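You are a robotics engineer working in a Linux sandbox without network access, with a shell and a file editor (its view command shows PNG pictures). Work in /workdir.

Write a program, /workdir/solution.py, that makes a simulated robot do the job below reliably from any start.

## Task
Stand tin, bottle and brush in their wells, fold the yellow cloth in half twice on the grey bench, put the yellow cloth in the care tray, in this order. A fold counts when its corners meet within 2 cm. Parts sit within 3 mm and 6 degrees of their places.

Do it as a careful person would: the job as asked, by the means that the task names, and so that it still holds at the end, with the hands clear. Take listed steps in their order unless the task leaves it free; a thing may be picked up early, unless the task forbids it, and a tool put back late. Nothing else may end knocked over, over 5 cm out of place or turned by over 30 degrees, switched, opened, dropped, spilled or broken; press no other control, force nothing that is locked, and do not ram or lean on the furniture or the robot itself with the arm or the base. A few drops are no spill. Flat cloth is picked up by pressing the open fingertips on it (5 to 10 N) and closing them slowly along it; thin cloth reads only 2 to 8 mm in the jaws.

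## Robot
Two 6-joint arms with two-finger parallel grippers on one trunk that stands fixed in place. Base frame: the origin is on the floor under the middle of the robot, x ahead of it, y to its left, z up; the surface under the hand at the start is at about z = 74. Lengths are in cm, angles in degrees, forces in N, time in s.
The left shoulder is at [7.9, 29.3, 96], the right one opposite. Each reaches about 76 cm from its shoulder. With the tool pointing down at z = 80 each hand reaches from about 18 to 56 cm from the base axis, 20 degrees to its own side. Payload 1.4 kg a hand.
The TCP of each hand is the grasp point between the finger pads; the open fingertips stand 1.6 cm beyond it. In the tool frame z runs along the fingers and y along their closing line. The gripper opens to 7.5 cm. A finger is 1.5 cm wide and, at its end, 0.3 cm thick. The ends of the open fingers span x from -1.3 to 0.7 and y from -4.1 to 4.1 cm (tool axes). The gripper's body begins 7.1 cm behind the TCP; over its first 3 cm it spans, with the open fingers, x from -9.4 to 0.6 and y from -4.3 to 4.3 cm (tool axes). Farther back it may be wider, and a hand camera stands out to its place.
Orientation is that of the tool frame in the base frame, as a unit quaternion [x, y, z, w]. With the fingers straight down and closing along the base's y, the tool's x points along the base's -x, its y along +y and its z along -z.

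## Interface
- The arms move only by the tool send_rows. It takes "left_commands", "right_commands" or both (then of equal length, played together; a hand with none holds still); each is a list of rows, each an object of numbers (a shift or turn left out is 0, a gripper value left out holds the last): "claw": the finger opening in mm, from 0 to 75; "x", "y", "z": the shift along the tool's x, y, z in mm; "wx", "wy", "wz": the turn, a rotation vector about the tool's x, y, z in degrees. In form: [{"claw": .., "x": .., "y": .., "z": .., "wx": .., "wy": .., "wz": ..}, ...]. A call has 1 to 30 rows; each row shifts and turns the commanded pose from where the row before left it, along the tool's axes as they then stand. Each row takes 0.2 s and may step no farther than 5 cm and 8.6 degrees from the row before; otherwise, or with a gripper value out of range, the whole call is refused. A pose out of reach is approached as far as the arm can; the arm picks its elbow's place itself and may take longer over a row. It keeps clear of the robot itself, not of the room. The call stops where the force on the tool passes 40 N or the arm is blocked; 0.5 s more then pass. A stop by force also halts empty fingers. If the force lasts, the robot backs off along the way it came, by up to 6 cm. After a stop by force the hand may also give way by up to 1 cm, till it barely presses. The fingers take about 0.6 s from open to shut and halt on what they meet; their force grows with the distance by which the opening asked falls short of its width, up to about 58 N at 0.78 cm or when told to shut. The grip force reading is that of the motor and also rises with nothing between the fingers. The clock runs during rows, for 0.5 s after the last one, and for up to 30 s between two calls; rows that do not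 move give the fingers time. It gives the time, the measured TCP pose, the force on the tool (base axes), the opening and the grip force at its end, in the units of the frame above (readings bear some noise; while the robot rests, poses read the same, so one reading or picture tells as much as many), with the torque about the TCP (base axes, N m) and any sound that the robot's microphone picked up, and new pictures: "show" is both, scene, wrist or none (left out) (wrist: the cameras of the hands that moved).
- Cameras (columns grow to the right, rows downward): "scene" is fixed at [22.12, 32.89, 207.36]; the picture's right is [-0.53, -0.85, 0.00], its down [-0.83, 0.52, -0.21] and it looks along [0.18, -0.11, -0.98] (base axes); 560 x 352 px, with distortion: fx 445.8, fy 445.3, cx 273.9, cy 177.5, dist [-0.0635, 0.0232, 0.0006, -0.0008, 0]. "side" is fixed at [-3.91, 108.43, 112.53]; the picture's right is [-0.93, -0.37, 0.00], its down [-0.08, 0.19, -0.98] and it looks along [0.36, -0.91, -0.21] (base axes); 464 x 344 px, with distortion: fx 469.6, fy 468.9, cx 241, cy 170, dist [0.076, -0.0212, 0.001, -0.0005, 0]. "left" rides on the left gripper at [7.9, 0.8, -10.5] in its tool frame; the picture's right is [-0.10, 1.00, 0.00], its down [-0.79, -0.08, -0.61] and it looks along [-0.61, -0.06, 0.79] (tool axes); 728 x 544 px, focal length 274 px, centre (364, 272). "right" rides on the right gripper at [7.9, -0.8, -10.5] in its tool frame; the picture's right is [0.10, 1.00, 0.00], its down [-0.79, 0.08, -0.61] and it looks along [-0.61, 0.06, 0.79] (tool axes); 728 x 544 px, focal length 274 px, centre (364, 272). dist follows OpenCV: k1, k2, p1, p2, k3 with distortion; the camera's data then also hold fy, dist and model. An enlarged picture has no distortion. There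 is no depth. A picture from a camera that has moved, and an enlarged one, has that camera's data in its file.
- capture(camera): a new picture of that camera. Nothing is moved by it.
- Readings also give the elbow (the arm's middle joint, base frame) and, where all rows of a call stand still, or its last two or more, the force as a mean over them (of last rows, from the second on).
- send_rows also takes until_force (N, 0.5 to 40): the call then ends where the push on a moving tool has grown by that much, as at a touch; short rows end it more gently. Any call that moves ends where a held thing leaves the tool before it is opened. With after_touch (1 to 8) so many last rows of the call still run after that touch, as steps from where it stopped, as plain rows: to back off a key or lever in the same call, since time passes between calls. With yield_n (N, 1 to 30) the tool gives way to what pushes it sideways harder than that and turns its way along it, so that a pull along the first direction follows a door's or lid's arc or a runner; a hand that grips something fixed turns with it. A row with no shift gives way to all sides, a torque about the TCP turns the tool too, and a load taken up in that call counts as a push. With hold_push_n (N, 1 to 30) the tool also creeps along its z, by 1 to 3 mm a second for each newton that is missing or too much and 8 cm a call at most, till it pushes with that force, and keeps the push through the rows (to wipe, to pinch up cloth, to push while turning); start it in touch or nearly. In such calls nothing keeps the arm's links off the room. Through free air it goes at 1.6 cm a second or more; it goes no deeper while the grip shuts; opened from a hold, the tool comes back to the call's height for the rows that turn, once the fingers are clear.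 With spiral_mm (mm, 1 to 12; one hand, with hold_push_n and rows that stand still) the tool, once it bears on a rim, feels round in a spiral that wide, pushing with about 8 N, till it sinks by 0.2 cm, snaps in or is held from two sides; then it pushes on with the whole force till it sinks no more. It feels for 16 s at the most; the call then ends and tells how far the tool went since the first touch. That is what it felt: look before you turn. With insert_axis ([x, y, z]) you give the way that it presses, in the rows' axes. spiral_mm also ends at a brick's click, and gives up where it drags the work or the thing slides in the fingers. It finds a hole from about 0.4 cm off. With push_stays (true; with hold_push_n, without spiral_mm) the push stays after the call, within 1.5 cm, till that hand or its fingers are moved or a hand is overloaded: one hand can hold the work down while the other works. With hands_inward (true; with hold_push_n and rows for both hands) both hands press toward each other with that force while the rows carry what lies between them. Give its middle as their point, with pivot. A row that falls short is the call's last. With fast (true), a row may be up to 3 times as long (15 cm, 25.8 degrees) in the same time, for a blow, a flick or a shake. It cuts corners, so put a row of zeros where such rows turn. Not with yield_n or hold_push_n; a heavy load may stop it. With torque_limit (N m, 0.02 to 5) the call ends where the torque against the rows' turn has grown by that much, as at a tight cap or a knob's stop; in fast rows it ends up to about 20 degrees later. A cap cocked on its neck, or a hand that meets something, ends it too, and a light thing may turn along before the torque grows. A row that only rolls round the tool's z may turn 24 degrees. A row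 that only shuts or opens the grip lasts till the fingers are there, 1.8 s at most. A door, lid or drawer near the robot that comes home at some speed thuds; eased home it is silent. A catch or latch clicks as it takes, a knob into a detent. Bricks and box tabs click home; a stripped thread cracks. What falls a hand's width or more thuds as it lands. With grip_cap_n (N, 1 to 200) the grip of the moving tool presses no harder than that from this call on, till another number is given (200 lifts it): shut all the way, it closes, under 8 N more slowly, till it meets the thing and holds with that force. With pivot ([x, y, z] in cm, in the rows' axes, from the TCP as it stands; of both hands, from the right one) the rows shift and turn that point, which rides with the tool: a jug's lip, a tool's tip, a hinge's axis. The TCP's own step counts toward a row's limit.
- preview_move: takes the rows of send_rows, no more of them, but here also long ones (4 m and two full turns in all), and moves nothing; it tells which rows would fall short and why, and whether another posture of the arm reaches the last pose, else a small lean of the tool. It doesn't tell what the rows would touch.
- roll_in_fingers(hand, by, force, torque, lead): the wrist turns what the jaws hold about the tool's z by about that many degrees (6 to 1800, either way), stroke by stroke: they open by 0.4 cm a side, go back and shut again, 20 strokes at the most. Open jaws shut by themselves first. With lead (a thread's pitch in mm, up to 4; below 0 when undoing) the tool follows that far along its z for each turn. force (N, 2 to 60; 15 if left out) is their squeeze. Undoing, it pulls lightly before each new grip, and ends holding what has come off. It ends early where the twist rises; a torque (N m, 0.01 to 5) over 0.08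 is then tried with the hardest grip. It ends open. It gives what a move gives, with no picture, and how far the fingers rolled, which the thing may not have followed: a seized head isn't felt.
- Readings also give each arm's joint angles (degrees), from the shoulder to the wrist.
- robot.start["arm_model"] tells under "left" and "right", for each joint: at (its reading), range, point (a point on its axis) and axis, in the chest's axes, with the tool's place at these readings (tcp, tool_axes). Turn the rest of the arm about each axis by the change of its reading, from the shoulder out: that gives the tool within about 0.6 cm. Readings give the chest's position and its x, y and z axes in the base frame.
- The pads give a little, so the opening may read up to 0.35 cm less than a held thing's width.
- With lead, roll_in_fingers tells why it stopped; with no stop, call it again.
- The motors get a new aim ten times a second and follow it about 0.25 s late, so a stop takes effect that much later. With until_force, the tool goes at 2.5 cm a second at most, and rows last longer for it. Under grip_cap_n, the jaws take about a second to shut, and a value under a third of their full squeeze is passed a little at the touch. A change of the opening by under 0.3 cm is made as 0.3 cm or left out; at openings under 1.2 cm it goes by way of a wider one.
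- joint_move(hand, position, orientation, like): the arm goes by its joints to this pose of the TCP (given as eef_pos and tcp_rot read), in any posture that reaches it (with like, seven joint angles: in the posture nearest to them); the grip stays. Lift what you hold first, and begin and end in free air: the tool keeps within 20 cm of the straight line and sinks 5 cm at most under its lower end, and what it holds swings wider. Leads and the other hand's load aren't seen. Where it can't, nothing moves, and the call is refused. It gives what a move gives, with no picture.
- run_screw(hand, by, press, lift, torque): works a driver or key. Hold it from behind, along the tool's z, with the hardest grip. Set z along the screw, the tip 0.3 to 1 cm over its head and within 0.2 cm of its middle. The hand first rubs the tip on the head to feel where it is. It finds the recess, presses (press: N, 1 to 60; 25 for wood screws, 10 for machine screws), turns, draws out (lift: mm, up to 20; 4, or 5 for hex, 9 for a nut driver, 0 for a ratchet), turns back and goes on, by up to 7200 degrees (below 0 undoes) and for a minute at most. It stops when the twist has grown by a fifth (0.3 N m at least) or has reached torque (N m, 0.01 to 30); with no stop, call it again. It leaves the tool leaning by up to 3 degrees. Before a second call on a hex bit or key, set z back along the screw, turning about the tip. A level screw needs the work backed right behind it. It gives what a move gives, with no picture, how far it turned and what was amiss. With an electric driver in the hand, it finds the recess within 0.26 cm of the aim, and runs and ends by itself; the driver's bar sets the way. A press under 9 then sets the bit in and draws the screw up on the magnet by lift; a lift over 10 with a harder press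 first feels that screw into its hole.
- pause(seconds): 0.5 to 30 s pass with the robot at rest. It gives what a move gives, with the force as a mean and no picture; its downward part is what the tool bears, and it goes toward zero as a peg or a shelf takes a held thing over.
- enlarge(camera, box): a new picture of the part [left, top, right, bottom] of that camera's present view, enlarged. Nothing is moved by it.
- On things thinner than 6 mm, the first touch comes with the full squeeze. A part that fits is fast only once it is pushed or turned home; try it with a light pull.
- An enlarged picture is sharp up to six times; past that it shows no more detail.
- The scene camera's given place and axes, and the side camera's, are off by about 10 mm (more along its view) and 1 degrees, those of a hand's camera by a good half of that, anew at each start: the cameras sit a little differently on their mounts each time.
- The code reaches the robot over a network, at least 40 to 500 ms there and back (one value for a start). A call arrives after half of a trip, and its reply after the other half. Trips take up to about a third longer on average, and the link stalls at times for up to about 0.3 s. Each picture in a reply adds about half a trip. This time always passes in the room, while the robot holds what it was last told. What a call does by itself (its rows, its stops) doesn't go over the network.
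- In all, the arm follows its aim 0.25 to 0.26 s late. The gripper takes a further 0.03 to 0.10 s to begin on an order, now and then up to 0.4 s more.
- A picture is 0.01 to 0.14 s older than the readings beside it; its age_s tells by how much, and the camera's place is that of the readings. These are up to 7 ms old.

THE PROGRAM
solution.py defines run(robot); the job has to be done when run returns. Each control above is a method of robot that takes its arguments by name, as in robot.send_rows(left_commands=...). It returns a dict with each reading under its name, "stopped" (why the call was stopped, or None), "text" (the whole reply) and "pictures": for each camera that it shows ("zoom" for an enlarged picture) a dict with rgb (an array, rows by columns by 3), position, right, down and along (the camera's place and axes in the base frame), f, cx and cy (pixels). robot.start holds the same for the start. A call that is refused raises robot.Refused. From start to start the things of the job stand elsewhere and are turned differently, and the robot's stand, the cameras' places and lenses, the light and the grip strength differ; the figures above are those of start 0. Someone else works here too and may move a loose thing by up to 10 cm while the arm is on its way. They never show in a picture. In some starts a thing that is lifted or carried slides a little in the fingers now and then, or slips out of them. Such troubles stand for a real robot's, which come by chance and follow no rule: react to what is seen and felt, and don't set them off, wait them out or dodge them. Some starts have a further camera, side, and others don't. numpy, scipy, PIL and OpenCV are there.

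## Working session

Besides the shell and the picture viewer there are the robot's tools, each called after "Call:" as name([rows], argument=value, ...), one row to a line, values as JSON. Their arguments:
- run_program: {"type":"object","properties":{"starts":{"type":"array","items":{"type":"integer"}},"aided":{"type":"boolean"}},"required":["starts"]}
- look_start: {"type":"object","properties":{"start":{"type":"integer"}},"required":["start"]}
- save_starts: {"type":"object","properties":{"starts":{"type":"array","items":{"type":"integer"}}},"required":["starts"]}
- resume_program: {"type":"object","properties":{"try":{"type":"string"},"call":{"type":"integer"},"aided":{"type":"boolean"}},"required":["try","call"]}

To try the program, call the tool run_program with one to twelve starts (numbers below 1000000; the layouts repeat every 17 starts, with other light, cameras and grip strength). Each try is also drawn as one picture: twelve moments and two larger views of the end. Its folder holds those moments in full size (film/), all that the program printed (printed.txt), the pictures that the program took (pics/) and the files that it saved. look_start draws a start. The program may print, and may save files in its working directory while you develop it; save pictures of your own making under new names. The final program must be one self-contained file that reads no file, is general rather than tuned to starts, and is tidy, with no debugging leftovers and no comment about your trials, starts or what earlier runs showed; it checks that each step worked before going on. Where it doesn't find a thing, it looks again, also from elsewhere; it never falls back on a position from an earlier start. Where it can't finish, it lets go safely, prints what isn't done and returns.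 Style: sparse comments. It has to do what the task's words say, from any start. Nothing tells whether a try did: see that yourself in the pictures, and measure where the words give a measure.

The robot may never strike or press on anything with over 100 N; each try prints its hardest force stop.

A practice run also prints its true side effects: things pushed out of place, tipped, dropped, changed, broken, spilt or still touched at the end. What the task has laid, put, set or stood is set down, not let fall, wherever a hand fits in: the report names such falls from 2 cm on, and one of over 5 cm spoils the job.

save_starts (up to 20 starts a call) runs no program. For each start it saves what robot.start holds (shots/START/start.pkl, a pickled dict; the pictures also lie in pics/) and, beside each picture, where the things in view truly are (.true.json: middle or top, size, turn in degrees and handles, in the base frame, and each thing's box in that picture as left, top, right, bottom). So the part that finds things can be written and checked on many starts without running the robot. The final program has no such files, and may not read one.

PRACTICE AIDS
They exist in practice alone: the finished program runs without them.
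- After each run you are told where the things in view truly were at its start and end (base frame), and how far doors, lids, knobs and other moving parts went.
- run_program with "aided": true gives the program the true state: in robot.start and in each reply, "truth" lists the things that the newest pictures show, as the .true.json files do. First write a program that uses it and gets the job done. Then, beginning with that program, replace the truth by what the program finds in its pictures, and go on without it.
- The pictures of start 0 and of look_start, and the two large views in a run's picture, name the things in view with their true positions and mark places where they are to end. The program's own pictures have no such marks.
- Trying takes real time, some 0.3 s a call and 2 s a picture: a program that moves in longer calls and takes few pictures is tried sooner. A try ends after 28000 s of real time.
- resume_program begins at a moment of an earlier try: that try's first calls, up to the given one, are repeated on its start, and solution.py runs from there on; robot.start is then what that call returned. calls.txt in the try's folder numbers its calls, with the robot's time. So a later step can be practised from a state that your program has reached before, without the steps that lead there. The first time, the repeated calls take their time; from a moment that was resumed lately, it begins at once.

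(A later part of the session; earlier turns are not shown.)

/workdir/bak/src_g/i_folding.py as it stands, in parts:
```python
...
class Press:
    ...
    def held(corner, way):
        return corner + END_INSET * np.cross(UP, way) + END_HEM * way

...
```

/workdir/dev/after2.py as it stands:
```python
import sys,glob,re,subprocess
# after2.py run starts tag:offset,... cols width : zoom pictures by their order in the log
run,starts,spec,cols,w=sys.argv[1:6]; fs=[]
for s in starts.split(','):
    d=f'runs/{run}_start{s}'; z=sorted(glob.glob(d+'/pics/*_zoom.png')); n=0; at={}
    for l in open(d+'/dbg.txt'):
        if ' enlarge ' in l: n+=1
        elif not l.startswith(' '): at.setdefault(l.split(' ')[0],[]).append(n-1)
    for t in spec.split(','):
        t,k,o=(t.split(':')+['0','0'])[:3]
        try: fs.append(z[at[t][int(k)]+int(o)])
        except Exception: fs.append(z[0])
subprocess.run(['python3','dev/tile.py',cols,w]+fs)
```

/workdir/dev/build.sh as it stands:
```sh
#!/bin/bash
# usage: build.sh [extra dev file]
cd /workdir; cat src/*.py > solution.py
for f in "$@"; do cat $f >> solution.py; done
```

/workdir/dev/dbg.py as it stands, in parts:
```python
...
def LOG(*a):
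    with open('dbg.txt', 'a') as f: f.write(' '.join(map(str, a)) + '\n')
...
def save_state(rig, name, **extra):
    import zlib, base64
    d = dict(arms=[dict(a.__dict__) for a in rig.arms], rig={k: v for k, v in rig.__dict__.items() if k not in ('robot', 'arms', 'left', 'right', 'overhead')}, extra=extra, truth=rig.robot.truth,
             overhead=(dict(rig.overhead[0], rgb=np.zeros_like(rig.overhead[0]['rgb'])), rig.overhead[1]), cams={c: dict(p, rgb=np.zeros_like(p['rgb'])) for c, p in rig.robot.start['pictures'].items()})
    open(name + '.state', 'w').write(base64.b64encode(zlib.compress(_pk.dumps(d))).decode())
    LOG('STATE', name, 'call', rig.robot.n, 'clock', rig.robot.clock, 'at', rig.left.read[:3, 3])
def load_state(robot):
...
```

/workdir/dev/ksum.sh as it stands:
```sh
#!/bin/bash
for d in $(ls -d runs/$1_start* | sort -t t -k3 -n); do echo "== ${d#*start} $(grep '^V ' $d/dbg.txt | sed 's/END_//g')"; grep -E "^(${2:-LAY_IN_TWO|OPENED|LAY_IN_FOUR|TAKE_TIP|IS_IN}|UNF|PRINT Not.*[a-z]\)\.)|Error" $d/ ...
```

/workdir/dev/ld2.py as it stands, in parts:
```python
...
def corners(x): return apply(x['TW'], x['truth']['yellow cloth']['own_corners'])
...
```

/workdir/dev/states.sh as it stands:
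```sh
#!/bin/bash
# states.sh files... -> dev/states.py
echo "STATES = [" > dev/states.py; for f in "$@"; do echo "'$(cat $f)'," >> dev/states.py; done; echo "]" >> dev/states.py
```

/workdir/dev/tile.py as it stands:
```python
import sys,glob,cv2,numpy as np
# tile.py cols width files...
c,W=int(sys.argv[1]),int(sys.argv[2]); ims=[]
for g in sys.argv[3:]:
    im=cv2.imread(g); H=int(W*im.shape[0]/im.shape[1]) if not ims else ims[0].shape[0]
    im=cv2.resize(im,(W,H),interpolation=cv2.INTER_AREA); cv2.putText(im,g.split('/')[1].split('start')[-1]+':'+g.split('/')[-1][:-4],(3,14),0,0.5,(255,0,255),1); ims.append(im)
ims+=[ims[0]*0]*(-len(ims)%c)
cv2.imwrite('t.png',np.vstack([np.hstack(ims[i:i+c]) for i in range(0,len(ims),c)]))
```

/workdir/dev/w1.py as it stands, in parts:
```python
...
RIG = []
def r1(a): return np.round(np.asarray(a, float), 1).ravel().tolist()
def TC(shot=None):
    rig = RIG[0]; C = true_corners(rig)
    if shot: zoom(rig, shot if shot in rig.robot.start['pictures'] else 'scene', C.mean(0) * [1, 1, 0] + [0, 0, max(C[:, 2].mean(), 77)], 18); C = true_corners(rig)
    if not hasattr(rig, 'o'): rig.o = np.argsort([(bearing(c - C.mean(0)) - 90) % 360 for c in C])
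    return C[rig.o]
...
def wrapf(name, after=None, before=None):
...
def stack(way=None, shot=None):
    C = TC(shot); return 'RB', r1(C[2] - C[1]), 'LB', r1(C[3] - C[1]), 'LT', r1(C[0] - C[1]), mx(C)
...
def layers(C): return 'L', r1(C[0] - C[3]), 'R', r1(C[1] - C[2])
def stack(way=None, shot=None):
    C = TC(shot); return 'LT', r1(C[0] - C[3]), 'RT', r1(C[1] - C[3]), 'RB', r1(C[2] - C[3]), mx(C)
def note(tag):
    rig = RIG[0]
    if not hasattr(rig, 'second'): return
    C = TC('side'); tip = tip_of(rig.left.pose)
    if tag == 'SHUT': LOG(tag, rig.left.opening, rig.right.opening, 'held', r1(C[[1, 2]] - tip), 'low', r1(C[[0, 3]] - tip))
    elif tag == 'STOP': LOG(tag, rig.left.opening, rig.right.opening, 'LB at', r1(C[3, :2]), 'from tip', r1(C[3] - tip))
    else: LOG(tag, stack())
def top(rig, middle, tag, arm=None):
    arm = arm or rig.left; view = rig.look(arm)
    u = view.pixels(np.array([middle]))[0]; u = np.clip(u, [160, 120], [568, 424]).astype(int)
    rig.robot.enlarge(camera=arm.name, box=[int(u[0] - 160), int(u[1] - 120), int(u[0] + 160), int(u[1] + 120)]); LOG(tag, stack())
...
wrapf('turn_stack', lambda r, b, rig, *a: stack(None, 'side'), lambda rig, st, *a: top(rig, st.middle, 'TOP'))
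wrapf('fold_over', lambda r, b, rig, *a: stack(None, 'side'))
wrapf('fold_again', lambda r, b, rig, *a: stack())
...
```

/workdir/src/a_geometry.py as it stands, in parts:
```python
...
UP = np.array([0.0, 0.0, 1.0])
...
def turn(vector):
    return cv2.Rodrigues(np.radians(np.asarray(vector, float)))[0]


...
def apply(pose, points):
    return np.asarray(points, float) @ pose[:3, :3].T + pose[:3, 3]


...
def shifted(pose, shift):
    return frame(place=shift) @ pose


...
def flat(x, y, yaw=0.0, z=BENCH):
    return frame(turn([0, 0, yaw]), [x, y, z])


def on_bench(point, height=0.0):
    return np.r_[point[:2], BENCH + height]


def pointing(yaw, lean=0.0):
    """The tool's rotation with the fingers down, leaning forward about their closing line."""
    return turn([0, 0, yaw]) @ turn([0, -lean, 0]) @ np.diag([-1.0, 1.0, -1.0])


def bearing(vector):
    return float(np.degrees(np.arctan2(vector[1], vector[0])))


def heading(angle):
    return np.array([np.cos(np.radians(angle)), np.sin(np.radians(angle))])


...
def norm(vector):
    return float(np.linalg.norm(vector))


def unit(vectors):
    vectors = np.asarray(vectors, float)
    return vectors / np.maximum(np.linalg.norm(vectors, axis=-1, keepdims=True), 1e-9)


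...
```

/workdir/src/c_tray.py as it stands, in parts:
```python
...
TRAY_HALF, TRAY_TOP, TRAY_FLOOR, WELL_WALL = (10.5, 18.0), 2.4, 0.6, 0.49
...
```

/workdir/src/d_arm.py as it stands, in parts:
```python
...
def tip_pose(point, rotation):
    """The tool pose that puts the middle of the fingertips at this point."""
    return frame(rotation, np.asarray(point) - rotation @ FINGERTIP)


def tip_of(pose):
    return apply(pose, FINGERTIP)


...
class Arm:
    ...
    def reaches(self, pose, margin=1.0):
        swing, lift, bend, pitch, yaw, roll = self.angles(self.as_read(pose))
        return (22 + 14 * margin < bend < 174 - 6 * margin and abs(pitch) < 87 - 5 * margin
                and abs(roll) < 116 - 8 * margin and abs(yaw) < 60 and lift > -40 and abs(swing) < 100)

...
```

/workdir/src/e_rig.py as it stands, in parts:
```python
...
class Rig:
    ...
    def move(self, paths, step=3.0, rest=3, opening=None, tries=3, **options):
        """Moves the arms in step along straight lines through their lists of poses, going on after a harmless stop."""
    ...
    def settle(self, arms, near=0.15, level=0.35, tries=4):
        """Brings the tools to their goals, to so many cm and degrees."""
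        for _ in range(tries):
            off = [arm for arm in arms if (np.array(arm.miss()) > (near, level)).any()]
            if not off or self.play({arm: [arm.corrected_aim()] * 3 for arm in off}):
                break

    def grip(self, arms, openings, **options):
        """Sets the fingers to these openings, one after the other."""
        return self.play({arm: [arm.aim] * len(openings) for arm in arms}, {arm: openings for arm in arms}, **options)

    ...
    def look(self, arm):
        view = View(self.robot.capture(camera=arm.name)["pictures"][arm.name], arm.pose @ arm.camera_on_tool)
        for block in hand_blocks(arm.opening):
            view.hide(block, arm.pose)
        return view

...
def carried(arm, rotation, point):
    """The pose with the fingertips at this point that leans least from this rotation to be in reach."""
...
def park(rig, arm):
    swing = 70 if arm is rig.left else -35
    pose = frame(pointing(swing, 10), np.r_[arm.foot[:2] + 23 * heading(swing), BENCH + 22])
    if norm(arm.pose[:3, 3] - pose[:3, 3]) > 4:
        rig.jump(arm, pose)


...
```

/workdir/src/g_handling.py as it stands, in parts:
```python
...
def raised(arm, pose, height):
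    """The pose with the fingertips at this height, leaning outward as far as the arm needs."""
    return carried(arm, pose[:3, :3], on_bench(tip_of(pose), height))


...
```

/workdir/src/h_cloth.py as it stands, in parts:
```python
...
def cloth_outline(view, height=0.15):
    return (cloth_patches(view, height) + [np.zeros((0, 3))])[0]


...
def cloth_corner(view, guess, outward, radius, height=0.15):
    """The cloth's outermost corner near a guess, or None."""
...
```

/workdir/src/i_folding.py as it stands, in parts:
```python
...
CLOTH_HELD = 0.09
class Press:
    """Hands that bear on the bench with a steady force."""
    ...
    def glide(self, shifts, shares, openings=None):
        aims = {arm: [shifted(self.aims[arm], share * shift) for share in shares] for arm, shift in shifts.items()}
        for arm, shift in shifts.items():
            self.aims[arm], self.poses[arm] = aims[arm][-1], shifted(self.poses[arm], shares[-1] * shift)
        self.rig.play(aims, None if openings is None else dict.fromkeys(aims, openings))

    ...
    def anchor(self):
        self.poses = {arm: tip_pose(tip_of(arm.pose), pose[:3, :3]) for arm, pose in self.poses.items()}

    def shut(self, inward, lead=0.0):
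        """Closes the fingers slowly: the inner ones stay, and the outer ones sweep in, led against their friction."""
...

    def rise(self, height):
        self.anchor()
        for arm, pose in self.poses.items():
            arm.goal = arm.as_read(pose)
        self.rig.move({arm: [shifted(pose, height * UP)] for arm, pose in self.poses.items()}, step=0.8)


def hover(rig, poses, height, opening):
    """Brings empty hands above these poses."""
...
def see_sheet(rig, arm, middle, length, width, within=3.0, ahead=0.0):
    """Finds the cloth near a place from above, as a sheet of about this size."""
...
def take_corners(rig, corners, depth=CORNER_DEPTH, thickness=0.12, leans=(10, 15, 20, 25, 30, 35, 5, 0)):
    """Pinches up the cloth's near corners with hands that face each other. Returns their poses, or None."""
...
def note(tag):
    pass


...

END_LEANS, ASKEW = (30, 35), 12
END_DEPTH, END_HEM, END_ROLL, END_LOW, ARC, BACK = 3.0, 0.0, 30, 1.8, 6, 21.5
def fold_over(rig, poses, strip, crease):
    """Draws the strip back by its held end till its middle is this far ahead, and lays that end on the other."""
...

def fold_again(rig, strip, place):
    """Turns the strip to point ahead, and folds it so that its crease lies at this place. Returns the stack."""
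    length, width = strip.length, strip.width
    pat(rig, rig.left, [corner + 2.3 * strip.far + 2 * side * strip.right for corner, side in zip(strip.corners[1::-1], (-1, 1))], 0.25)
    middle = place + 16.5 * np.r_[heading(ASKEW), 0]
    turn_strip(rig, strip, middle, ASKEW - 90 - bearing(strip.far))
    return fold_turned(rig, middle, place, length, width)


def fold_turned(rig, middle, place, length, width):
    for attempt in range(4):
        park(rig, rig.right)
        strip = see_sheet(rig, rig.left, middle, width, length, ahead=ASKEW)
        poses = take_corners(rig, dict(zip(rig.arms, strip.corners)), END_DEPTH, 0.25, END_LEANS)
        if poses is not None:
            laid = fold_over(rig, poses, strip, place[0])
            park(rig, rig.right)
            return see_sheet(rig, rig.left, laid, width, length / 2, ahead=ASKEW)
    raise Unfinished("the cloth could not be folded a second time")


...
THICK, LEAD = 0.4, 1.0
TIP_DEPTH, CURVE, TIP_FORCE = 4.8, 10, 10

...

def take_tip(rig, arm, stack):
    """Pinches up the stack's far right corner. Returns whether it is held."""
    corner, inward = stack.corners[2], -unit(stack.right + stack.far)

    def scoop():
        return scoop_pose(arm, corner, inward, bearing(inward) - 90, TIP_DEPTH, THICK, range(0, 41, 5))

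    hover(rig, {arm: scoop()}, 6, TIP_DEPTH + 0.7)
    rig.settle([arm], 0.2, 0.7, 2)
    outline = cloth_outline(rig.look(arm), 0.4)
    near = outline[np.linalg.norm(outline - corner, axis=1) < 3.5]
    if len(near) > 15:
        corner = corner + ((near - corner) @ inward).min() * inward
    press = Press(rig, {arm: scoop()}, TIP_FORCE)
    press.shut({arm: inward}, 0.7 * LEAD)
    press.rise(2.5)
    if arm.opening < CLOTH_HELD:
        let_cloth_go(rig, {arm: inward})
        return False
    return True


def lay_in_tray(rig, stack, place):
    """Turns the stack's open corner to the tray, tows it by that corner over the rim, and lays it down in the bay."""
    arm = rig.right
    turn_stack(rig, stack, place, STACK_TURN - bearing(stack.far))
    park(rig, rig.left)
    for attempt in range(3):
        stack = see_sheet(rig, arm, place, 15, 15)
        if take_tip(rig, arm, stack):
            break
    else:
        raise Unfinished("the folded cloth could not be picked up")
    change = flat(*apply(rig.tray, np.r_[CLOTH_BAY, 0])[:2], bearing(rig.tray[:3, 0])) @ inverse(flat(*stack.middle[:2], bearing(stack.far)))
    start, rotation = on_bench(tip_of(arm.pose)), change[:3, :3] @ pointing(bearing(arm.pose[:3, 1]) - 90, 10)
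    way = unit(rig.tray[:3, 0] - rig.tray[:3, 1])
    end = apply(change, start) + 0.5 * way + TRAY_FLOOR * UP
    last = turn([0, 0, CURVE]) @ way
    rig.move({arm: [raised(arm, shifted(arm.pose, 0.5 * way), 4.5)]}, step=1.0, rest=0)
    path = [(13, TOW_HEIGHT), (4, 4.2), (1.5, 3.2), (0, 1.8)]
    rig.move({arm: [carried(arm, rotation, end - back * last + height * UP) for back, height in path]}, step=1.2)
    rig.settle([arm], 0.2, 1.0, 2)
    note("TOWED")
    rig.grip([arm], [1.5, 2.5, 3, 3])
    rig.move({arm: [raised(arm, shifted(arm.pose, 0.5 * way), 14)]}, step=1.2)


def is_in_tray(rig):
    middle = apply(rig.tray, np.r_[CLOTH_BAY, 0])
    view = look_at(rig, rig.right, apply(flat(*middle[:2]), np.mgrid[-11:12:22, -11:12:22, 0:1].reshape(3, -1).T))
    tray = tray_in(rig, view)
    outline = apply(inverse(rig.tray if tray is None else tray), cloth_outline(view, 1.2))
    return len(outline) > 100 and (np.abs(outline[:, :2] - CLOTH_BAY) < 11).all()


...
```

```bash
cd /workdir; dev/ksum.sh 064 "LAY_IN_TWO|PAT|TURN_STRIP|SHUT|FOLD_AGAIN|TURN_STACK|TAKE_TIP|IS_IN|SHORT"
```

```text
== 0 V ASIDE=0.0 ARC=5 DEPTH=2.6 STACK_TURN=-90
TWO 0.7 -0.3 0.4 1.0 0.1 0.4
PAT 0.3 -0.4 0.2 0.2 0.1 0.2
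TURN_STRIP L -0.3 -0.2 0.2 R 0.0 -0.1 0.3 dir 15 27.9 20.9
SHUT 0.24 0.24 held 0.0 0.7 1.0 -0.3 1.5 -0.2 low 25.3 9.5 -0.5 26.0 9.6 -0.6
FOLD_AGAIN LT -0.6 -0.0 0.2 RT -1.2 0.1 0.7 RB -3.2 -0.5 1.0 max 3.4
TURN_STACK LT 0.1 0.5 0.2 RT 0.4 1.2 0.6 RB 0.1 3.2 0.9 max 3.3
PRINT Not done put the cloth in the tray the cloth was not seen lying as it should.
== 1 V ASIDE=0.8 ARC=5 DEPTH=2.6 STACK_TURN=-90
TWO 1.9 0.6 0.3 -0.9 1.2 -0.1
PAT 1.4 0.5 0.1 -1.3 1.2 -0.1
TURN_STRIP L 1.0 -0.9 0.1 R 0.8 1.6 -0.1 dir 16 34.4 7.3
SHUT 0.23 0.3 held -1.0 1.5 -0.2 -2.0 0.5 -0.1 low 25.5 7.7 -0.1 24.8 8.5 -0.2
FOLD_AGAIN LT 0.8 -0.7 0.0 RT 1.2 -0.4 1.3 RB -7.6 -11.7 1.5 max 14.3
TURN_STACK LT -0.4 -0.9 0.0 RT -0.5 -1.9 1.3 RB -13.4 4.7 1.9 max 14.5
TIP 0.33 LT -0.1 -0.9 -0.7 RT -1.2 -2.8 1.0 RB -5.6 6.3 -3.4 max 11.0
TRAY None LT -0.9 -0.5 -0.8 RT -1.2 -1.8 0.5 RB -5.2 12.1 1.1 max 14.5 at 5.1 3.6 1.7
== 2 V ASIDE=0.0 ARC=7.5 DEPTH=2.6 STACK_TURN=90
TWO 0.0 -0.6 0.3 0.7 -0.1 0.4
PAT -0.5 -0.7 0.0 0.3 0.0 0.2
TURN_STRIP L -0.7 0.3 0.0 R -0.1 -0.3 0.3 dir 13 28.4 13.8
SHUT 0.19 0.25 held -0.6 1.5 1.3 -1.7 1.0 0.3 low 24.8 8.4 0.3 26.2 8.0 0.3
FOLD_AGAIN LT -1.4 0.5 0.0 RT 0.1 0.4 0.9 RB -8.9 -13.0 1.4 max 16.1
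TURN_STACK LT -1.1 -1.0 0.0 RT -0.8 0.2 0.9 RB 6.9 -14.1 1.1 max 16.2
TIP 0.37 LT -1.3 -0.7 0.0 RT -0.1 0.5 0.8 RB 1.2 -14.7 3.6 max 15.5
TRAY None False LT -0.4 -0.5 0.1 RT 1.0 0.5 2.1 RB 4.1 -15.6 1.8 max 16.4 at -1.7 13.4 1.7
PRINT Not done put the cloth in the tray the cloth does not lie within the tray.
== 3 V ASIDE=0.8 ARC=7.5 DEPTH=2.6 STACK_TURN=-90
TWO 0.8 0.3 0.4 0.2 1.1 0.4
PAT 0.5 0.3 0.2 -1.3 1.4 0.1
TURN_STRIP L 0.7 -0.2 0.3 R 0.8 1.5 -0.1 dir 15 35.0 7.7
SHUT 0.25 0.22 held -0.5 1.9 -0.0 -0.3 1.0 0.1 low 26.7 8.1 0.3 26.3 8.3 -0.0
SHORT left hand out of reach approached as far as the arm can row 1 row 1 joint 4 at its end 1 is at the shoulder; short by 2.9 cm and 3.0 degrees "ri
FOLD_AGAIN LT 0.4 -0.1 0.1 RT -0.8 -0.4 0.6 RB -1.3 -2.0 0.8 max 2.6
TURN_STACK LT -0.3 -0.4 0.1 RT -0.6 0.8 0.7 RB -2.4 1.4 0.7 max 2.9
TIP 0.25 LT -3.7 -1.0 3.6 RT -2.7 1.6 4.9 RB -3.8 2.1 4.4 max 6.2
TRAY None False LT 18.9 -13.8 -1.7 RT 18.5 -9.6 -1.7 RB 16.9 -8.9 -1.2 max 23.4 at 2.4 9.1 1.2
PRINT Not done put the cloth in the tray the cloth does not lie within the tray.
== 4 V ASIDE=0.0 ARC=5 DEPTH=3.4 STACK_TURN=-90
TWO 1.3 -0.2 0.2 -0.0 0.2 0.2
PAT 0.7 -0.3 0.2 -0.6 0.2 -0.1
TURN_STRIP L 0.0 -0.7 0.2 R -0.0 0.7 -0.1 dir 15 31.0 9.9
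SHUT 0.35 0.42 held -0.2 0.9 2.2 -0.3 1.2 -0.4 low 25.2 7.6 -0.1 25.3 8.3 -0.3
FOLD_AGAIN LT -0.1 -0.6 0.2 RT -0.8 -0.2 0.8 RB -2.8 -0.8 2.1 max 3.6
TURN_STACK LT -0.6 0.1 0.2 RT -0.3 0.6 0.6 RB -1.3 2.7 2.1 max 3.6
TIP 0.24 LT -4.8 1.6 3.7 RT -4.8 1.5 7.0 RB -7.6 6.2 0.6 max 9.9
TRAY None False LT 15.2 -18.3 -0.6 RT 17.9 -18.2 0.8 RB 17.9 -12.9 1.8 max 25.6 at 4.8 7.1 1.8
PRINT Not done put the cloth in the tray the cloth does not lie within the tray.
== 5 V ASIDE=0.8 ARC=5 DEPTH=3.4 STACK_TURN=90
SHORT "right hand out of reach approached as far as the arm can row 8 row 8 the arm cant take that pose from this posture; short by 0.8 cm and 0.0 deg
SHORT "right hand out of reach approached as far as the arm can row 1 row 1 the arm cant take that pose from this posture; short by 1.1 cm and 1.0 deg
SHORT "right hand out of reach approached as far as the arm can row 1 row 1 the arm cant take that pose from this posture; short by 1.0 cm and 1.0 deg
TWO 1.2 0.4 0.2 -0.3 1.1 0.2
PAT 0.9 0.4 0.1 -1.0 1.2 -0.1
TURN_STRIP L 0.9 -0.5 0.1 R 0.8 1.2 -0.2 dir 15 35.9 10.2
SHUT 0.29 0.47 held -0.7 2.0 1.0 -1.2 0.8 -0.2 low 25.8 7.6 -0.1 25.2 8.1 -0.2
FOLD_AGAIN LT 0.7 -0.4 0.1 RT -0.8 -2.0 0.8 RB -1.6 -3.0 3.3 max 4.7
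TURN_STACK LT 0.7 0.2 0.1 RT 0.9 -2.1 1.0 RB 1.4 -3.2 3.5 max 4.9
TIP 0.32 LT 0.7 0.2 0.1 RT 1.7 -1.4 0.8 RB 2.3 -1.9 2.7 max 4.0
TRAY None LT 0.9 -0.0 0.2 RT 2.5 -1.2 0.6 RB 2.3 -2.4 2.7 max 4.3 at -3.3 15.4 1.6
== 6 V ASIDE=0.0 ARC=7.5 DEPTH=3.4 STACK_TURN=-90
TWO 0.6 -0.4 0.4 0.7 0.2 0.3
PAT 0.3 -0.4 0.2 -0.3 0.2 0.2
TURN_STRIP L -0.1 -0.2 0.2 R 0.0 0.3 0.2 dir 15 29.8 17.2
SHUT 0.34 0.34 held -0.8 1.8 0.2 -0.6 1.4 -0.1 low 25.6 8.3 0.1 25.8 8.5 -0.1
FOLD_AGAIN LT -0.2 -0.2 0.2 RT -0.1 -0.5 1.8 RB -2.5 -1.2 2.2 max 3.5
TURN_STACK LT -0.2 0.3 0.2 RT -0.8 -0.1 1.8 RB -1.1 2.6 2.2 max 3.6
TIP 0.41 LT -4.8 0.8 4.1 RT -4.8 0.9 7.1 RB -4.6 1.6 7.4 max 8.9
TRAY None False LT 17.7 -14.0 -1.8 RT 19.1 -13.9 0.7 RB 19.0 -11.7 -0.1 max 23.6 at 4.1 7.5 2.2
PRINT Not done put the cloth in the tray the cloth does not lie within the tray.
== 7 V ASIDE=0.8 ARC=7.5 DEPTH=3.4 STACK_TURN=-90
TWO 1.5 0.4 0.3 -0.2 0.9 0.2
PAT 1.3 0.3 0.2 -1.0 1.0 -0.1
TURN_STRIP L 0.8 -1.0 0.2 R 0.6 1.0 -0.1 dir 16 33.2 10.0
SHUT 0.22 0.49 held -0.3 1.8 0.7 -0.1 0.6 -0.3 low 25.2 7.8 -0.1 25.3 8.4 -0.3
FOLD_AGAIN LT 0.1 -0.7 0.2 RT -0.2 -0.4 1.1 RB -6.5 -12.3 1.2 max 13.9
TURN_STACK LT -0.8 -0.0 0.2 RT -1.7 -0.5 1.7 RB -10.3 9.7 1.1 max 14.2
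TIP 0.41 LT -0.1 -0.3 0.8 RT 0.1 -0.4 3.4 RB -4.9 6.0 -3.0 max 10.3
TRAY None LT -1.0 0.1 0.1 RT -0.2 -1.0 2.7 RB -6.4 10.1 0.9 max 12.9 at 5.4 3.7 1.6
== 9 V ASIDE=0.0 ARC=5 DEPTH=3.0 STACK_TURN=90
TWO 0.8 -0.2 1.2 -0.2 0.6 0.1
PAT 0.6 0.0 0.7 -0.5 0.7 -0.1
TURN_STRIP L 0.3 -0.5 0.6 R 0.4 0.7 -0.1 dir 15 28.1 7.6
SHUT 0.34 0.17 held -0.3 1.7 1.5 0.1 0.8 0.9 low 26.2 8.8 0.4 26.0 9.2 -0.3
SHORT "left hand out of reach approached as far as the arm can row 9 row 9 the arm would meet the robots body; short by 0.7 cm and 0.0 degrees"
FOLD_AGAIN LT 0.1 -0.5 0.7 RT -3.5 0.3 0.1 RB -4.4 -0.2 0.4 max 4.5
TURN_STACK LT 0.3 -0.2 0.8 RT -2.7 -2.7 0.1 RB -3.2 -4.0 0.5 max 5.2
TIP 0.4 LT 0.3 -0.2 0.8 RT -2.6 -2.7 0.1 RB -3.4 -3.6 0.5 max 5.0
TRAY None LT 0.7 -0.2 1.0 RT -1.2 -3.9 0.3 RB -1.7 -5.5 0.5 max 5.9 at -5.4 14.8 1.1
== 12 V ASIDE=0.8 ARC=5 DEPTH=3.0 STACK_TURN=-90
TWO 0.8 0.6 0.2 -0.8 1.2 0.0
PAT 0.6 0.6 0.0 -1.4 1.3 -0.1
TURN_STRIP L 0.9 -0.4 0.1 R 0.8 1.6 -0.1 dir 15 27.7 12.1
SHUT 0.26 0.26 held -0.4 1.5 0.8 -3.2 -1.5 0.1 low 25.6 6.9 0.1 25.0 7.2 -0.0
SHORT "left hand out of reach approached as far as the arm can row 9 row 9 the arm would meet the robots body; short by 0.7 cm and 0.0 degrees"
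SHORT "left hand out of reach approached as far as the arm can row 1 row 1 the arm would meet the robots body; short by 1.1 cm and 2.0 degrees"
PRINT Not done fold the cloth a second time put the cloth in the tray the cloth was not seen lying as it should.
== 14 V ASIDE=0.0 ARC=7.5 DEPTH=3.0 STACK_TURN=-90
TWO 0.5 -0.2 0.2 0.5 0.2 0.3
PAT 0.3 -0.2 0.2 -0.3 0.1 0.1
TURN_STRIP L -0.0 -0.2 0.2 R 0.0 0.4 0.1 dir 15 27.9 13.5
SHUT 0.28 0.17 held -0.5 1.1 1.2 -0.2 1.0 -0.3 low 25.5 7.9 -0.1 25.7 8.1 -0.3
FOLD_AGAIN LT -0.3 -0.2 0.2 RT 1.1 -0.4 0.7 RB -13.5 -12.5 1.7 max 19.0
TURN_STACK LT -0.1 0.3 0.2 RT -0.7 -1.1 0.7 RB -9.2 15.6 2.0 max 18.8
TIP 0.28 LT -4.5 1.6 4.1 RT -5.2 0.5 5.6 RB -10.5 12.9 1.9 max 16.7
TRAY None False LT 17.3 -15.0 0.6 RT 18.7 -18.0 1.8 RB 7.8 -0.4 1.9 max 26.0 at 0.4 8.2 1.2
PRINT Not done put the cloth in the tray the cloth does not lie within the tray.
== 16 V ASIDE=0.8 ARC=7.5 DEPTH=3.0 STACK_TURN=90
TWO 1.2 0.6 0.2 -0.2 1.0 0.3
PAT 0.8 0.5 0.0 -0.9 1.1 -0.2
TURN_STRIP L 0.9 -0.6 0.1 R 0.7 1.1 -0.1 dir 15 33.2 7.9
SHUT 0.15 0.32 held -0.4 1.7 1.1 -1.7 -0.1 -0.0 low 27.0 7.6 -0.0 26.2 8.2 -0.1
FOLD_AGAIN LT 0.8 -0.5 0.1 RT -1.1 0.3 1.5 RB -13.1 -10.9 1.1 max 17.4
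TURN_STACK LT 0.9 0.4 0.1 RT -1.9 -1.3 0.6 RB 2.8 -17.1 0.9 max 17.6
PRINT Not done put the cloth in the tray the cloth was not seen lying as it should.
```

```bash
cd /workdir && python3 dev/after2.py 064 0,2,4,14 SHUT:0:0,TAKE_CORNERS:1:0,LAID:0:0,FOLD_OVER:0:0 4 440; for s in 0 2 4 14; do grep -E "^(TAKE_CORNERS|STOP|LAID|FOLD_OVER)" runs/064_start$s/dbg.txt | tail -5 | cut -c1-150; done
```

```text
TAKE_CORNERS (True, 0.24, 0.24, [[24.8, 9.6, 0.2], [-3.9, 9.0, 5.8]])
STOP 0.24 0.24 LB at [46.0, 24.2] from tip [15.5, 4.8, -4.8]
STOP 0.24 0.24 LB at [46.9, 24.2] from tip [8.2, 1.9, -3.8]
LAID ('LT', [-0.6, -0.0, 0.2], 'RT', [-3.6, -1.0, 2.5], 'RB', [-4.1, 0.2, 0.8], 'max 4.5')
FOLD_OVER ('LT', [-0.6, -0.0, 0.2], 'RT', [-1.2, 0.1, 0.7], 'RB', [-3.2, -0.5, 1.0], 'max 3.4')
TAKE_CORNERS (True, 0.19, 0.25, [[24.4, 8.2, 0.1], [-3.4, 10.8, 5.1]])
STOP 0.19 0.25 LB at [45.7, 16.0] from tip [15.6, 5.1, -7.2]
STOP 0.19 0.25 LB at [45.7, 16.0] from tip [7.4, 1.7, -5.6]
LAID ('LT', [-1.4, 0.5, 0.0], 'RT', [-2.2, -0.6, 2.4], 'RB', [-9.4, -12.6, 1.5], 'max 15.8')
FOLD_OVER ('LT', [-1.4, 0.5, 0.0], 'RT', [0.1, 0.4, 0.9], 'RB', [-8.9, -13.0, 1.4], 'max 16.1')
TAKE_CORNERS (True, 0.35, 0.42, [[24.8, 7.5, 0.3], [-2.8, 9.5, 6.5]])
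STOP 0.35 0.41 LB at [47.7, 13.0] from tip [13.8, 6.0, -4.9]
STOP 0.34 0.4 LB at [48.2, 13.1] from tip [7.9, 3.0, -3.8]
LAID ('LT', [0.0, -0.7, 0.2], 'RT', [-3.4, -1.2, 3.6], 'RB', [-4.3, -1.0, 1.1], 'max 5.1')
FOLD_OVER ('LT', [-0.1, -0.6, 0.2], 'RT', [-0.8, -0.2, 0.8], 'RB', [-2.8, -0.8, 2.1], 'max 3.6')
TAKE_CORNERS (True, 0.28, 0.17, [[25.0, 8.1, 0.3], [-3.4, 10.2, 5.7]])
STOP 0.28 0.17 LB at [45.3, 16.4] from tip [14.8, 6.1, -7.2]
STOP 0.28 0.17 LB at [45.3, 16.4] from tip [7.6, 2.0, -5.4]
LAID ('LT', [-0.3, -0.1, 0.2], 'RT', [-2.5, -1.8, 2.9], 'RB', [-13.1, -12.8, 1.9], 'max 18.4')
FOLD_OVER ('LT', [-0.3, -0.2, 0.2], 'RT', [1.1, -0.4, 0.7], 'RB', [-13.5, -12.5, 1.7], 'max 19.0')
```

View /workdir/t.png

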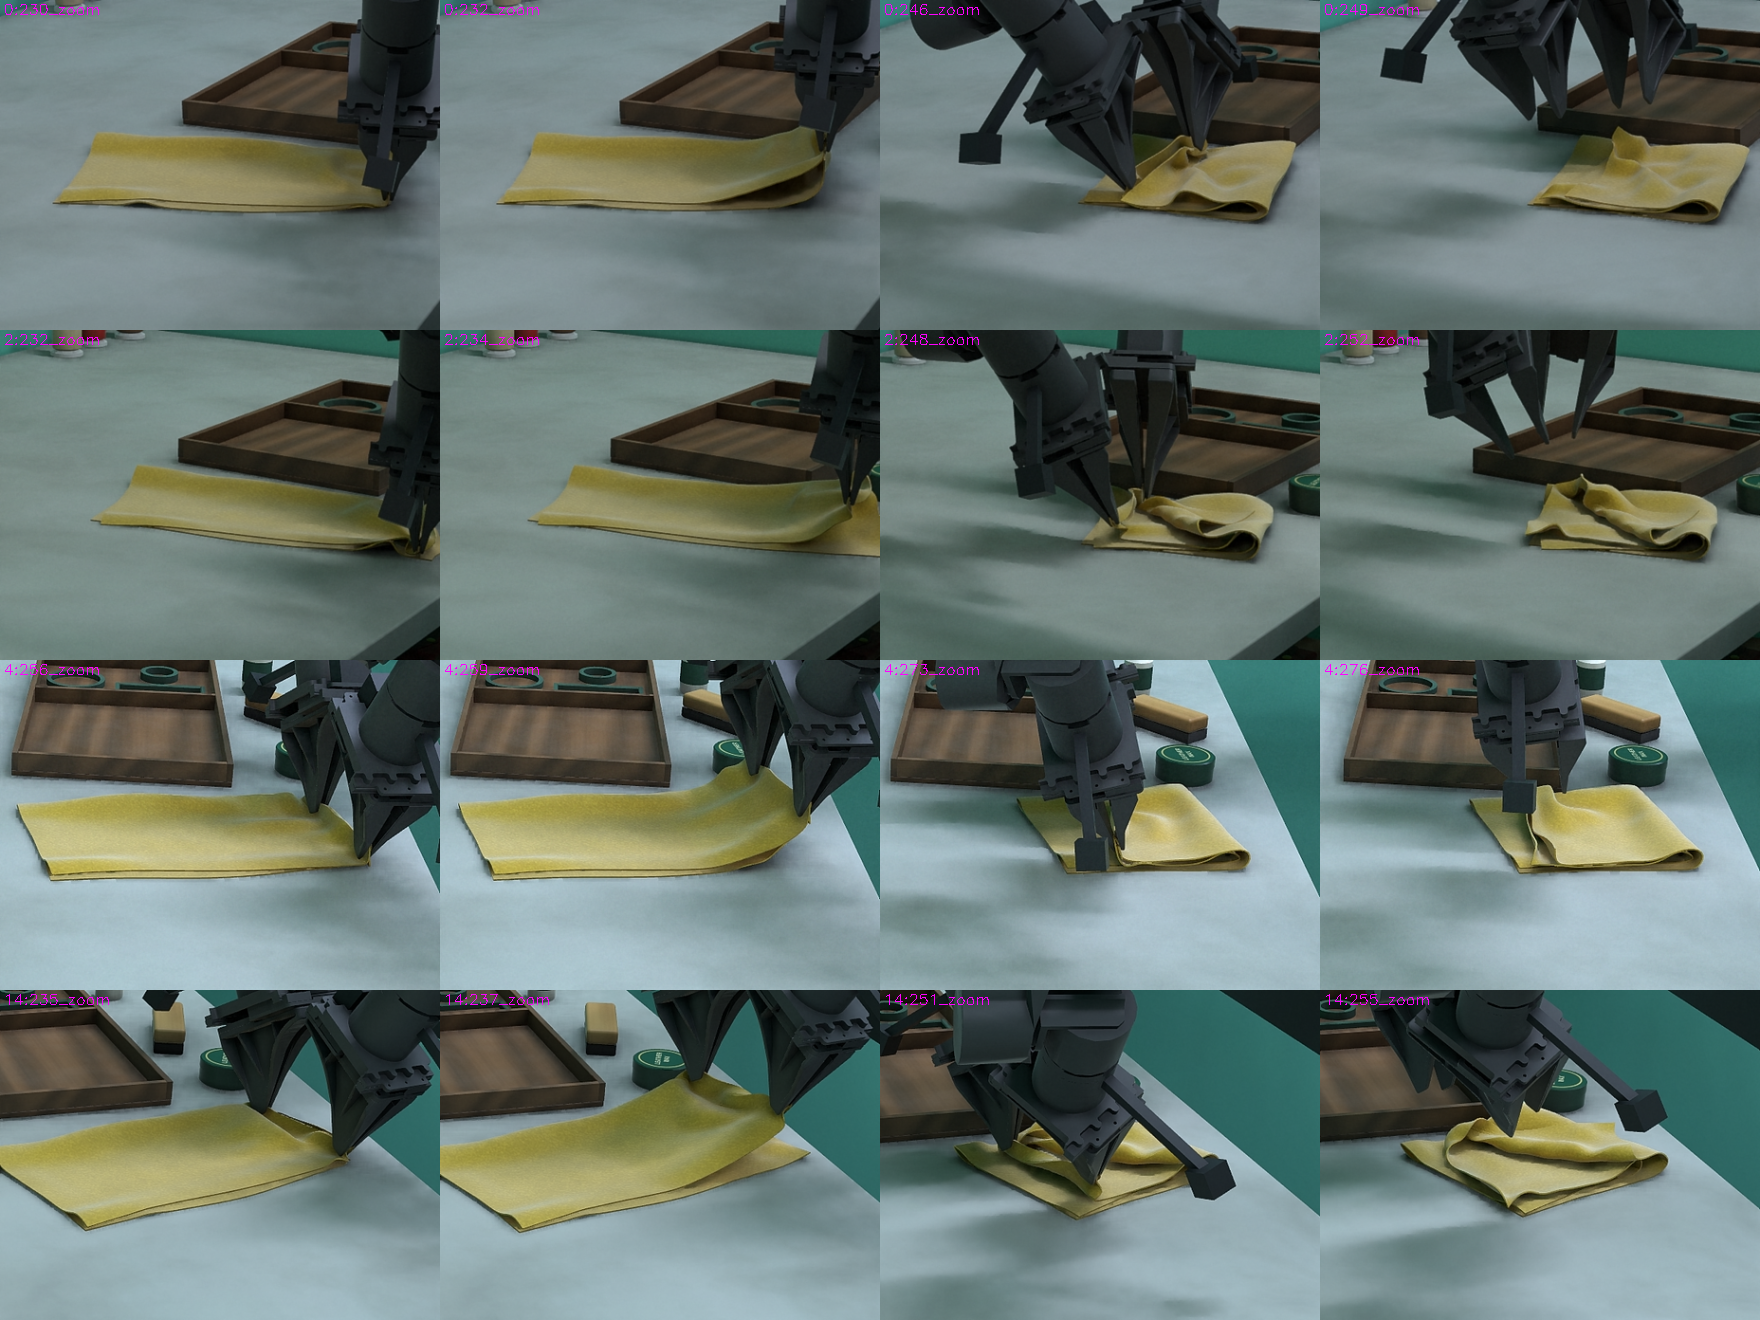

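```bash
cd /workdir && cp -r src bak/src_o && python3 - <<'E'
s=open('src/i_folding.py').read()
a=s.index("END_LEANS, ASKEW"); b=s.index("def fold_again")
s=s[:a]+'''ASKEW = 12
RIDGE, RIDGE_INSET, RIDGE_AHEAD, RIDGE_FORCE, RIDGE_ROLL, DRAG = 7.4, {"left": 2.8, "right": 2.0}, 0.0, 10, 30, 1.5


def side_corners(view, corners, outward, radius):
    """The corners at both ends of a side of the cloth, or None."""
    along = unit(corners[1] - corners[0])
    seen = [cloth_corner(view, corner, unit(outward + end * along), radius, 0.25) for corner, end in zip(corners, (-1, 1))]
    return None if any(corner is None for corner in seen) else np.array(seen)


def take_middle(rig, strip):
    """Pinches up a ridge across the strip's middle with hands that face each other. Returns their poses, or None."""
    sides = {rig.left: strip.corners[[0, 3]], rig.right: strip.corners[[1, 2]]}

    def pinch(arm):
        point = on_bench(sides[arm].mean(0), 0.3) + arm.side * RIDGE_INSET[arm.name] * strip.right + RIDGE_AHEAD * strip.far
        poses = [tip_pose(point, pointing(bearing(arm.side * strip.right), lean)) for lean in (30, 35, 40)]
        return next((pose for pose in poses if arm.reaches(pose, 0.6)), poses[-1])

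    hover(rig, {arm: pinch(arm) for arm in rig.arms}, 8, RIDGE)
    rig.settle(rig.arms, 0.3, 0.7, 1)
    for arm in rig.arms:
        seen = side_corners(rig.look(arm), sides[arm], -arm.side * strip.right, 3)
        if seen is not None:
            sides[arm] = sides[arm] + (seen - sides[arm]).mean(0) @ strip.far * strip.far
    press = Press(rig, {arm: pinch(arm) for arm in rig.arms}, RIDGE_FORCE)
    press.shut(dict.fromkeys(rig.arms, np.zeros(3)))
    note("SHUT")
    press.rise(3)
    return press.poses if min(arm.opening for arm in rig.arms) > CLOTH_HELD else None


def lay_trailing(rig, poses, crease, far):
    """Lets the strip hang from its held middle, and lays it down toward the robot, the crease coming to this place."""
    across = np.cross(UP, far)
    span = (tip_of(poses[rig.left]) - tip_of(poses[rig.right])) @ across

    def follow(path, **options):
        rig.move({arm: [carried(arm, turn(-share * RIDGE_ROLL * across) @ pose[:3, :3],
                                crease + arm.side * span / 2 * across + (back + 3.2) * far + height * UP) for back, height, share in path]
                  for arm, pose in poses.items()}, **options)

    start = 12 + DRAG
    rig.move({arm: [shifted(pose, 9 * UP)] for arm, pose in poses.items()}, step=1.2, rest=0)
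    follow([(start, 15.5, 0), (start + 0.5, 14.5, 0)], step=1.0, rest=4)
    note("HANG")
    follow([(start - 1, 12.3, 0), (start - 6, 9, 0.25), (start - 11, 4.5, 0.7), (max(start - 13.5, 0.5), 2.3, 1), (0, 2.0, 1)], step=1.0)
    note("LAID")
    rig.grip(rig.arms, [1.3, 2, 2.5, 2.5, 2.5])
    follow([(-2.5, 4.5, 1), (-3, 9, 0.5)], step=1.0)


'''+s[b:]
s=s.replace('''        poses = take_corners(rig, dict(zip(rig.arms, strip.corners)), END_DEPTH, 0.25, END_LEANS)
        if poses is not None:
            laid = fold_over(rig, poses, strip, place[0])
            park(rig, rig.right)
            return see_sheet(rig, rig.left, laid, width, length / 2, ahead=ASKEW)''','''        poses = take_middle(rig, strip)
        if poses is not None:
            crease = strip.middle + (place[0] - strip.middle[0]) / strip.far[0] * strip.far
            lay_trailing(rig, poses, crease, strip.far)
            park(rig, rig.right)
            return see_sheet(rig, rig.left, crease + 7.5 * strip.far, width, length / 2, ahead=ASKEW)''')
s=s.replace("middle = place + 16.5 * np.r_[heading(ASKEW), 0]","middle = place + 13.5 * np.r_[heading(ASKEW), 0]")
s=s.replace('''    def rise(self, height):''','''    def spread(self, inward, opening):
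        """Opens the fingers slowly: the inner ones stay, and the outer ones draw the pinched cloth out flat."""
        self.anchor()
        openings = np.arange(1.3, opening + 0.1, 0.5)
        self.glide({arm: -0.5 * way for arm, way in inward.items()}, list(openings) + [opening] * 3, list(openings))

    def rise(self, height):''')
a=s.index("def take_tip"); b=s.index("def lay_in_tray")
s=s[:a]+'''def take_tip(rig, arm, stack):
    """Pinches up a ridge behind the stack's far right corner. Returns whether it is held."""
    corner, inward = stack.corners[2], -unit(stack.right + stack.far)

    def pinch():
        point = on_bench(corner, THICK) + (TIP_OUT + TIP_SPAN / 2) * inward
        poses = [tip_pose(point, pointing(bearing(inward) - 90, lean)) for lean in range(0, 41, 5)]
        return next((pose for pose in poses if arm.reaches(pose)), poses[-1])

    hover(rig, {arm: pinch()}, 6, TIP_SPAN)
    rig.settle([arm], 0.2, 0.7, 2)
    outline = cloth_outline(rig.look(arm), 0.4)
    near = outline[np.linalg.norm(outline - corner, axis=1) < 3.5]
    if len(near) > 15:
        corner = corner + ((near - corner) @ inward).min() * inward
    press = Press(rig, {arm: pinch()}, TIP_FORCE)
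    press.shut({arm: inward})
    note("PINCHED")
    press.rise(2.5)
    return arm.opening > CLOTH_HELD


'''+s[b:]
s=s.replace("TIP_DEPTH, CURVE, TIP_FORCE = 4.8, 10, 10","TIP_OUT, TIP_SPAN, CURVE, TIP_FORCE = 2.5, 6.5, 10, 10")
s=s.replace('''    rig.settle([arm], 0.2, 1.0, 2)
    note("TOWED")
    rig.grip([arm], [1.5, 2.5, 3, 3])
    rig.move({arm: [raised(arm, shifted(arm.pose, 0.5 * way), 14)]}, step=1.2)
''','''    note("TOWED")
    press = Press(rig, {arm: carried(arm, rotation, end + THICK * UP)}, 6)
    press.spread({arm: -way}, TIP_SPAN)
    press.rise(10)
''')
s=s.replace("end = apply(change, start) + 0.5 * way + TRAY_FLOOR * UP","end = apply(change, start) + TRAY_FLOOR * UP")
open('src/i_folding.py','w').write(s)
s=open('dev/w1.py').read()
a=s.index("    if tag == 'SHUT'"); b=s.index("def top(")
s=s[:a]+'''    far = np.cross(unit((tip - tip_of(rig.right.pose)) * [1, 1, 0]), UP); D = C - tip
    if tag == 'SHUT': LOG(tag, rig.left.opening, rig.right.opening, 'along', r1(D @ far), 'cross', r1(D @ np.cross(UP, far)))
    elif tag == 'HANG': LOG(tag, rig.left.opening, rig.right.opening, 'z', r1(D[:, 2]), 'cross', r1(D @ np.cross(UP, far)), 'along', r1(D @ far))
    else: LOG(tag, stack())
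'''+s[b:]
s=s.replace("wrapf('fold_over'","wrapf('lay_trailing'")
open('dev/w1.py','w').write(s)
E
dev/states.sh runs/063_start5/turned.state
cat > dev/r5.py <<'E'
@guarded
def run(robot):
    rig, extra = load_state(robot); RIG.append(rig); rig.second = 1; LOG('START', layers(TC()))
    middle, place, length, width = extra['args']
    st = fold_turned(rig, middle, place + [2, 0, 0], length, width); save_state(rig, 'four', stack=st.__dict__)
    lay_in_tray(rig, st, on_bench([46, 5.8])); is_in_tray(rig)
E
dev/build.sh dev/dbg.py dev/w1.py dev/states.py dev/r5.py && python3 -c "import solution"
```

```text
(no output)
```

Call:
resume_program(try="063_start5", call=184, aided=true)

```text
start 5: the program ran to its end; ended at 246 s after 9 calls; force stops 0; side effects: none; picture: runs/065_start5/film.png
truly, at the start (base frame, cm): green wax tin middle [39.3, -16.3, 75.2], turned -105.0 degrees; wooden polishing brush middle [40.0, -29.9, 75.4], turned 47.0 degrees; leather cream bottle middle [40.9, -39.4, 77.4], turned -84.0 degrees; yellow cloth middle [54.2, 11.4, 74.1], its own corners [[38.5, 27.0, 74.1], [38.6, -3.2, 74.1], [69.0, -3.7, 74.1], [68.9, 26.6, 74.1]], 100% lying open; grey bench top [73.7, -9.7, 74.0], turned -90.0 degrees; care tray top [57.5, -17.0, 74.6], turned -90.0 degrees
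truly, at the end (base frame, cm): green wax tin middle [39.3, -16.3, 75.2], turned -105.0 degrees; wooden polishing brush middle [40.0, -29.9, 75.4], turned 47.0 degrees; leather cream bottle middle [40.9, -39.4, 77.4], turned -84.0 degrees; yellow cloth middle [49.4, 4.3, 74.2], its own corners [[32.7, 9.1, 74.2], [33.2, 9.0, 74.1], [62.8, 13.0, 74.1], [61.9, 13.4, 74.1]], 51% lying open; grey bench top [73.7, -9.7, 74.0], turned -90.0 degrees; care tray top [57.5, -17.0, 74.6], turned -90.0 degrees; wooden care tray middle [57.5, -24.2, 75.2], turned -90.0 degrees
```

```bash
cd /workdir; grep -v '^  #' runs/065_start5/dbg.txt | cut -c1-220; python3 dev/tile.py 3 520 runs/065_start5/pics/*_zoom.png
```

```text
resumed, off by [ 0.03  0.03 -0.02 -0.01 -0.02  0.02]
START ('L', [-0.9, 0.4, 0.0], 'R', [-0.4, 0.1, 0.1])
UNFINISHED the cloth was not seen lying as it should[ WARN:0@0.008] global loadsave.cpp:275 findDecoder imread_('runs/065_start5/pics/*_zoom.png'): can't open/read file: check file path/integrity
Traceback (most recent call last):
  File "/workdir/dev/tile.py", line 5, in <module>
    im=cv2.imread(g); H=int(W*im.shape[0]/im.shape[1]) if not ims else ims[0].shape[0]
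                              ^^^^^^^^
AttributeError: 'NoneType' object has no attribute 'shape'
```

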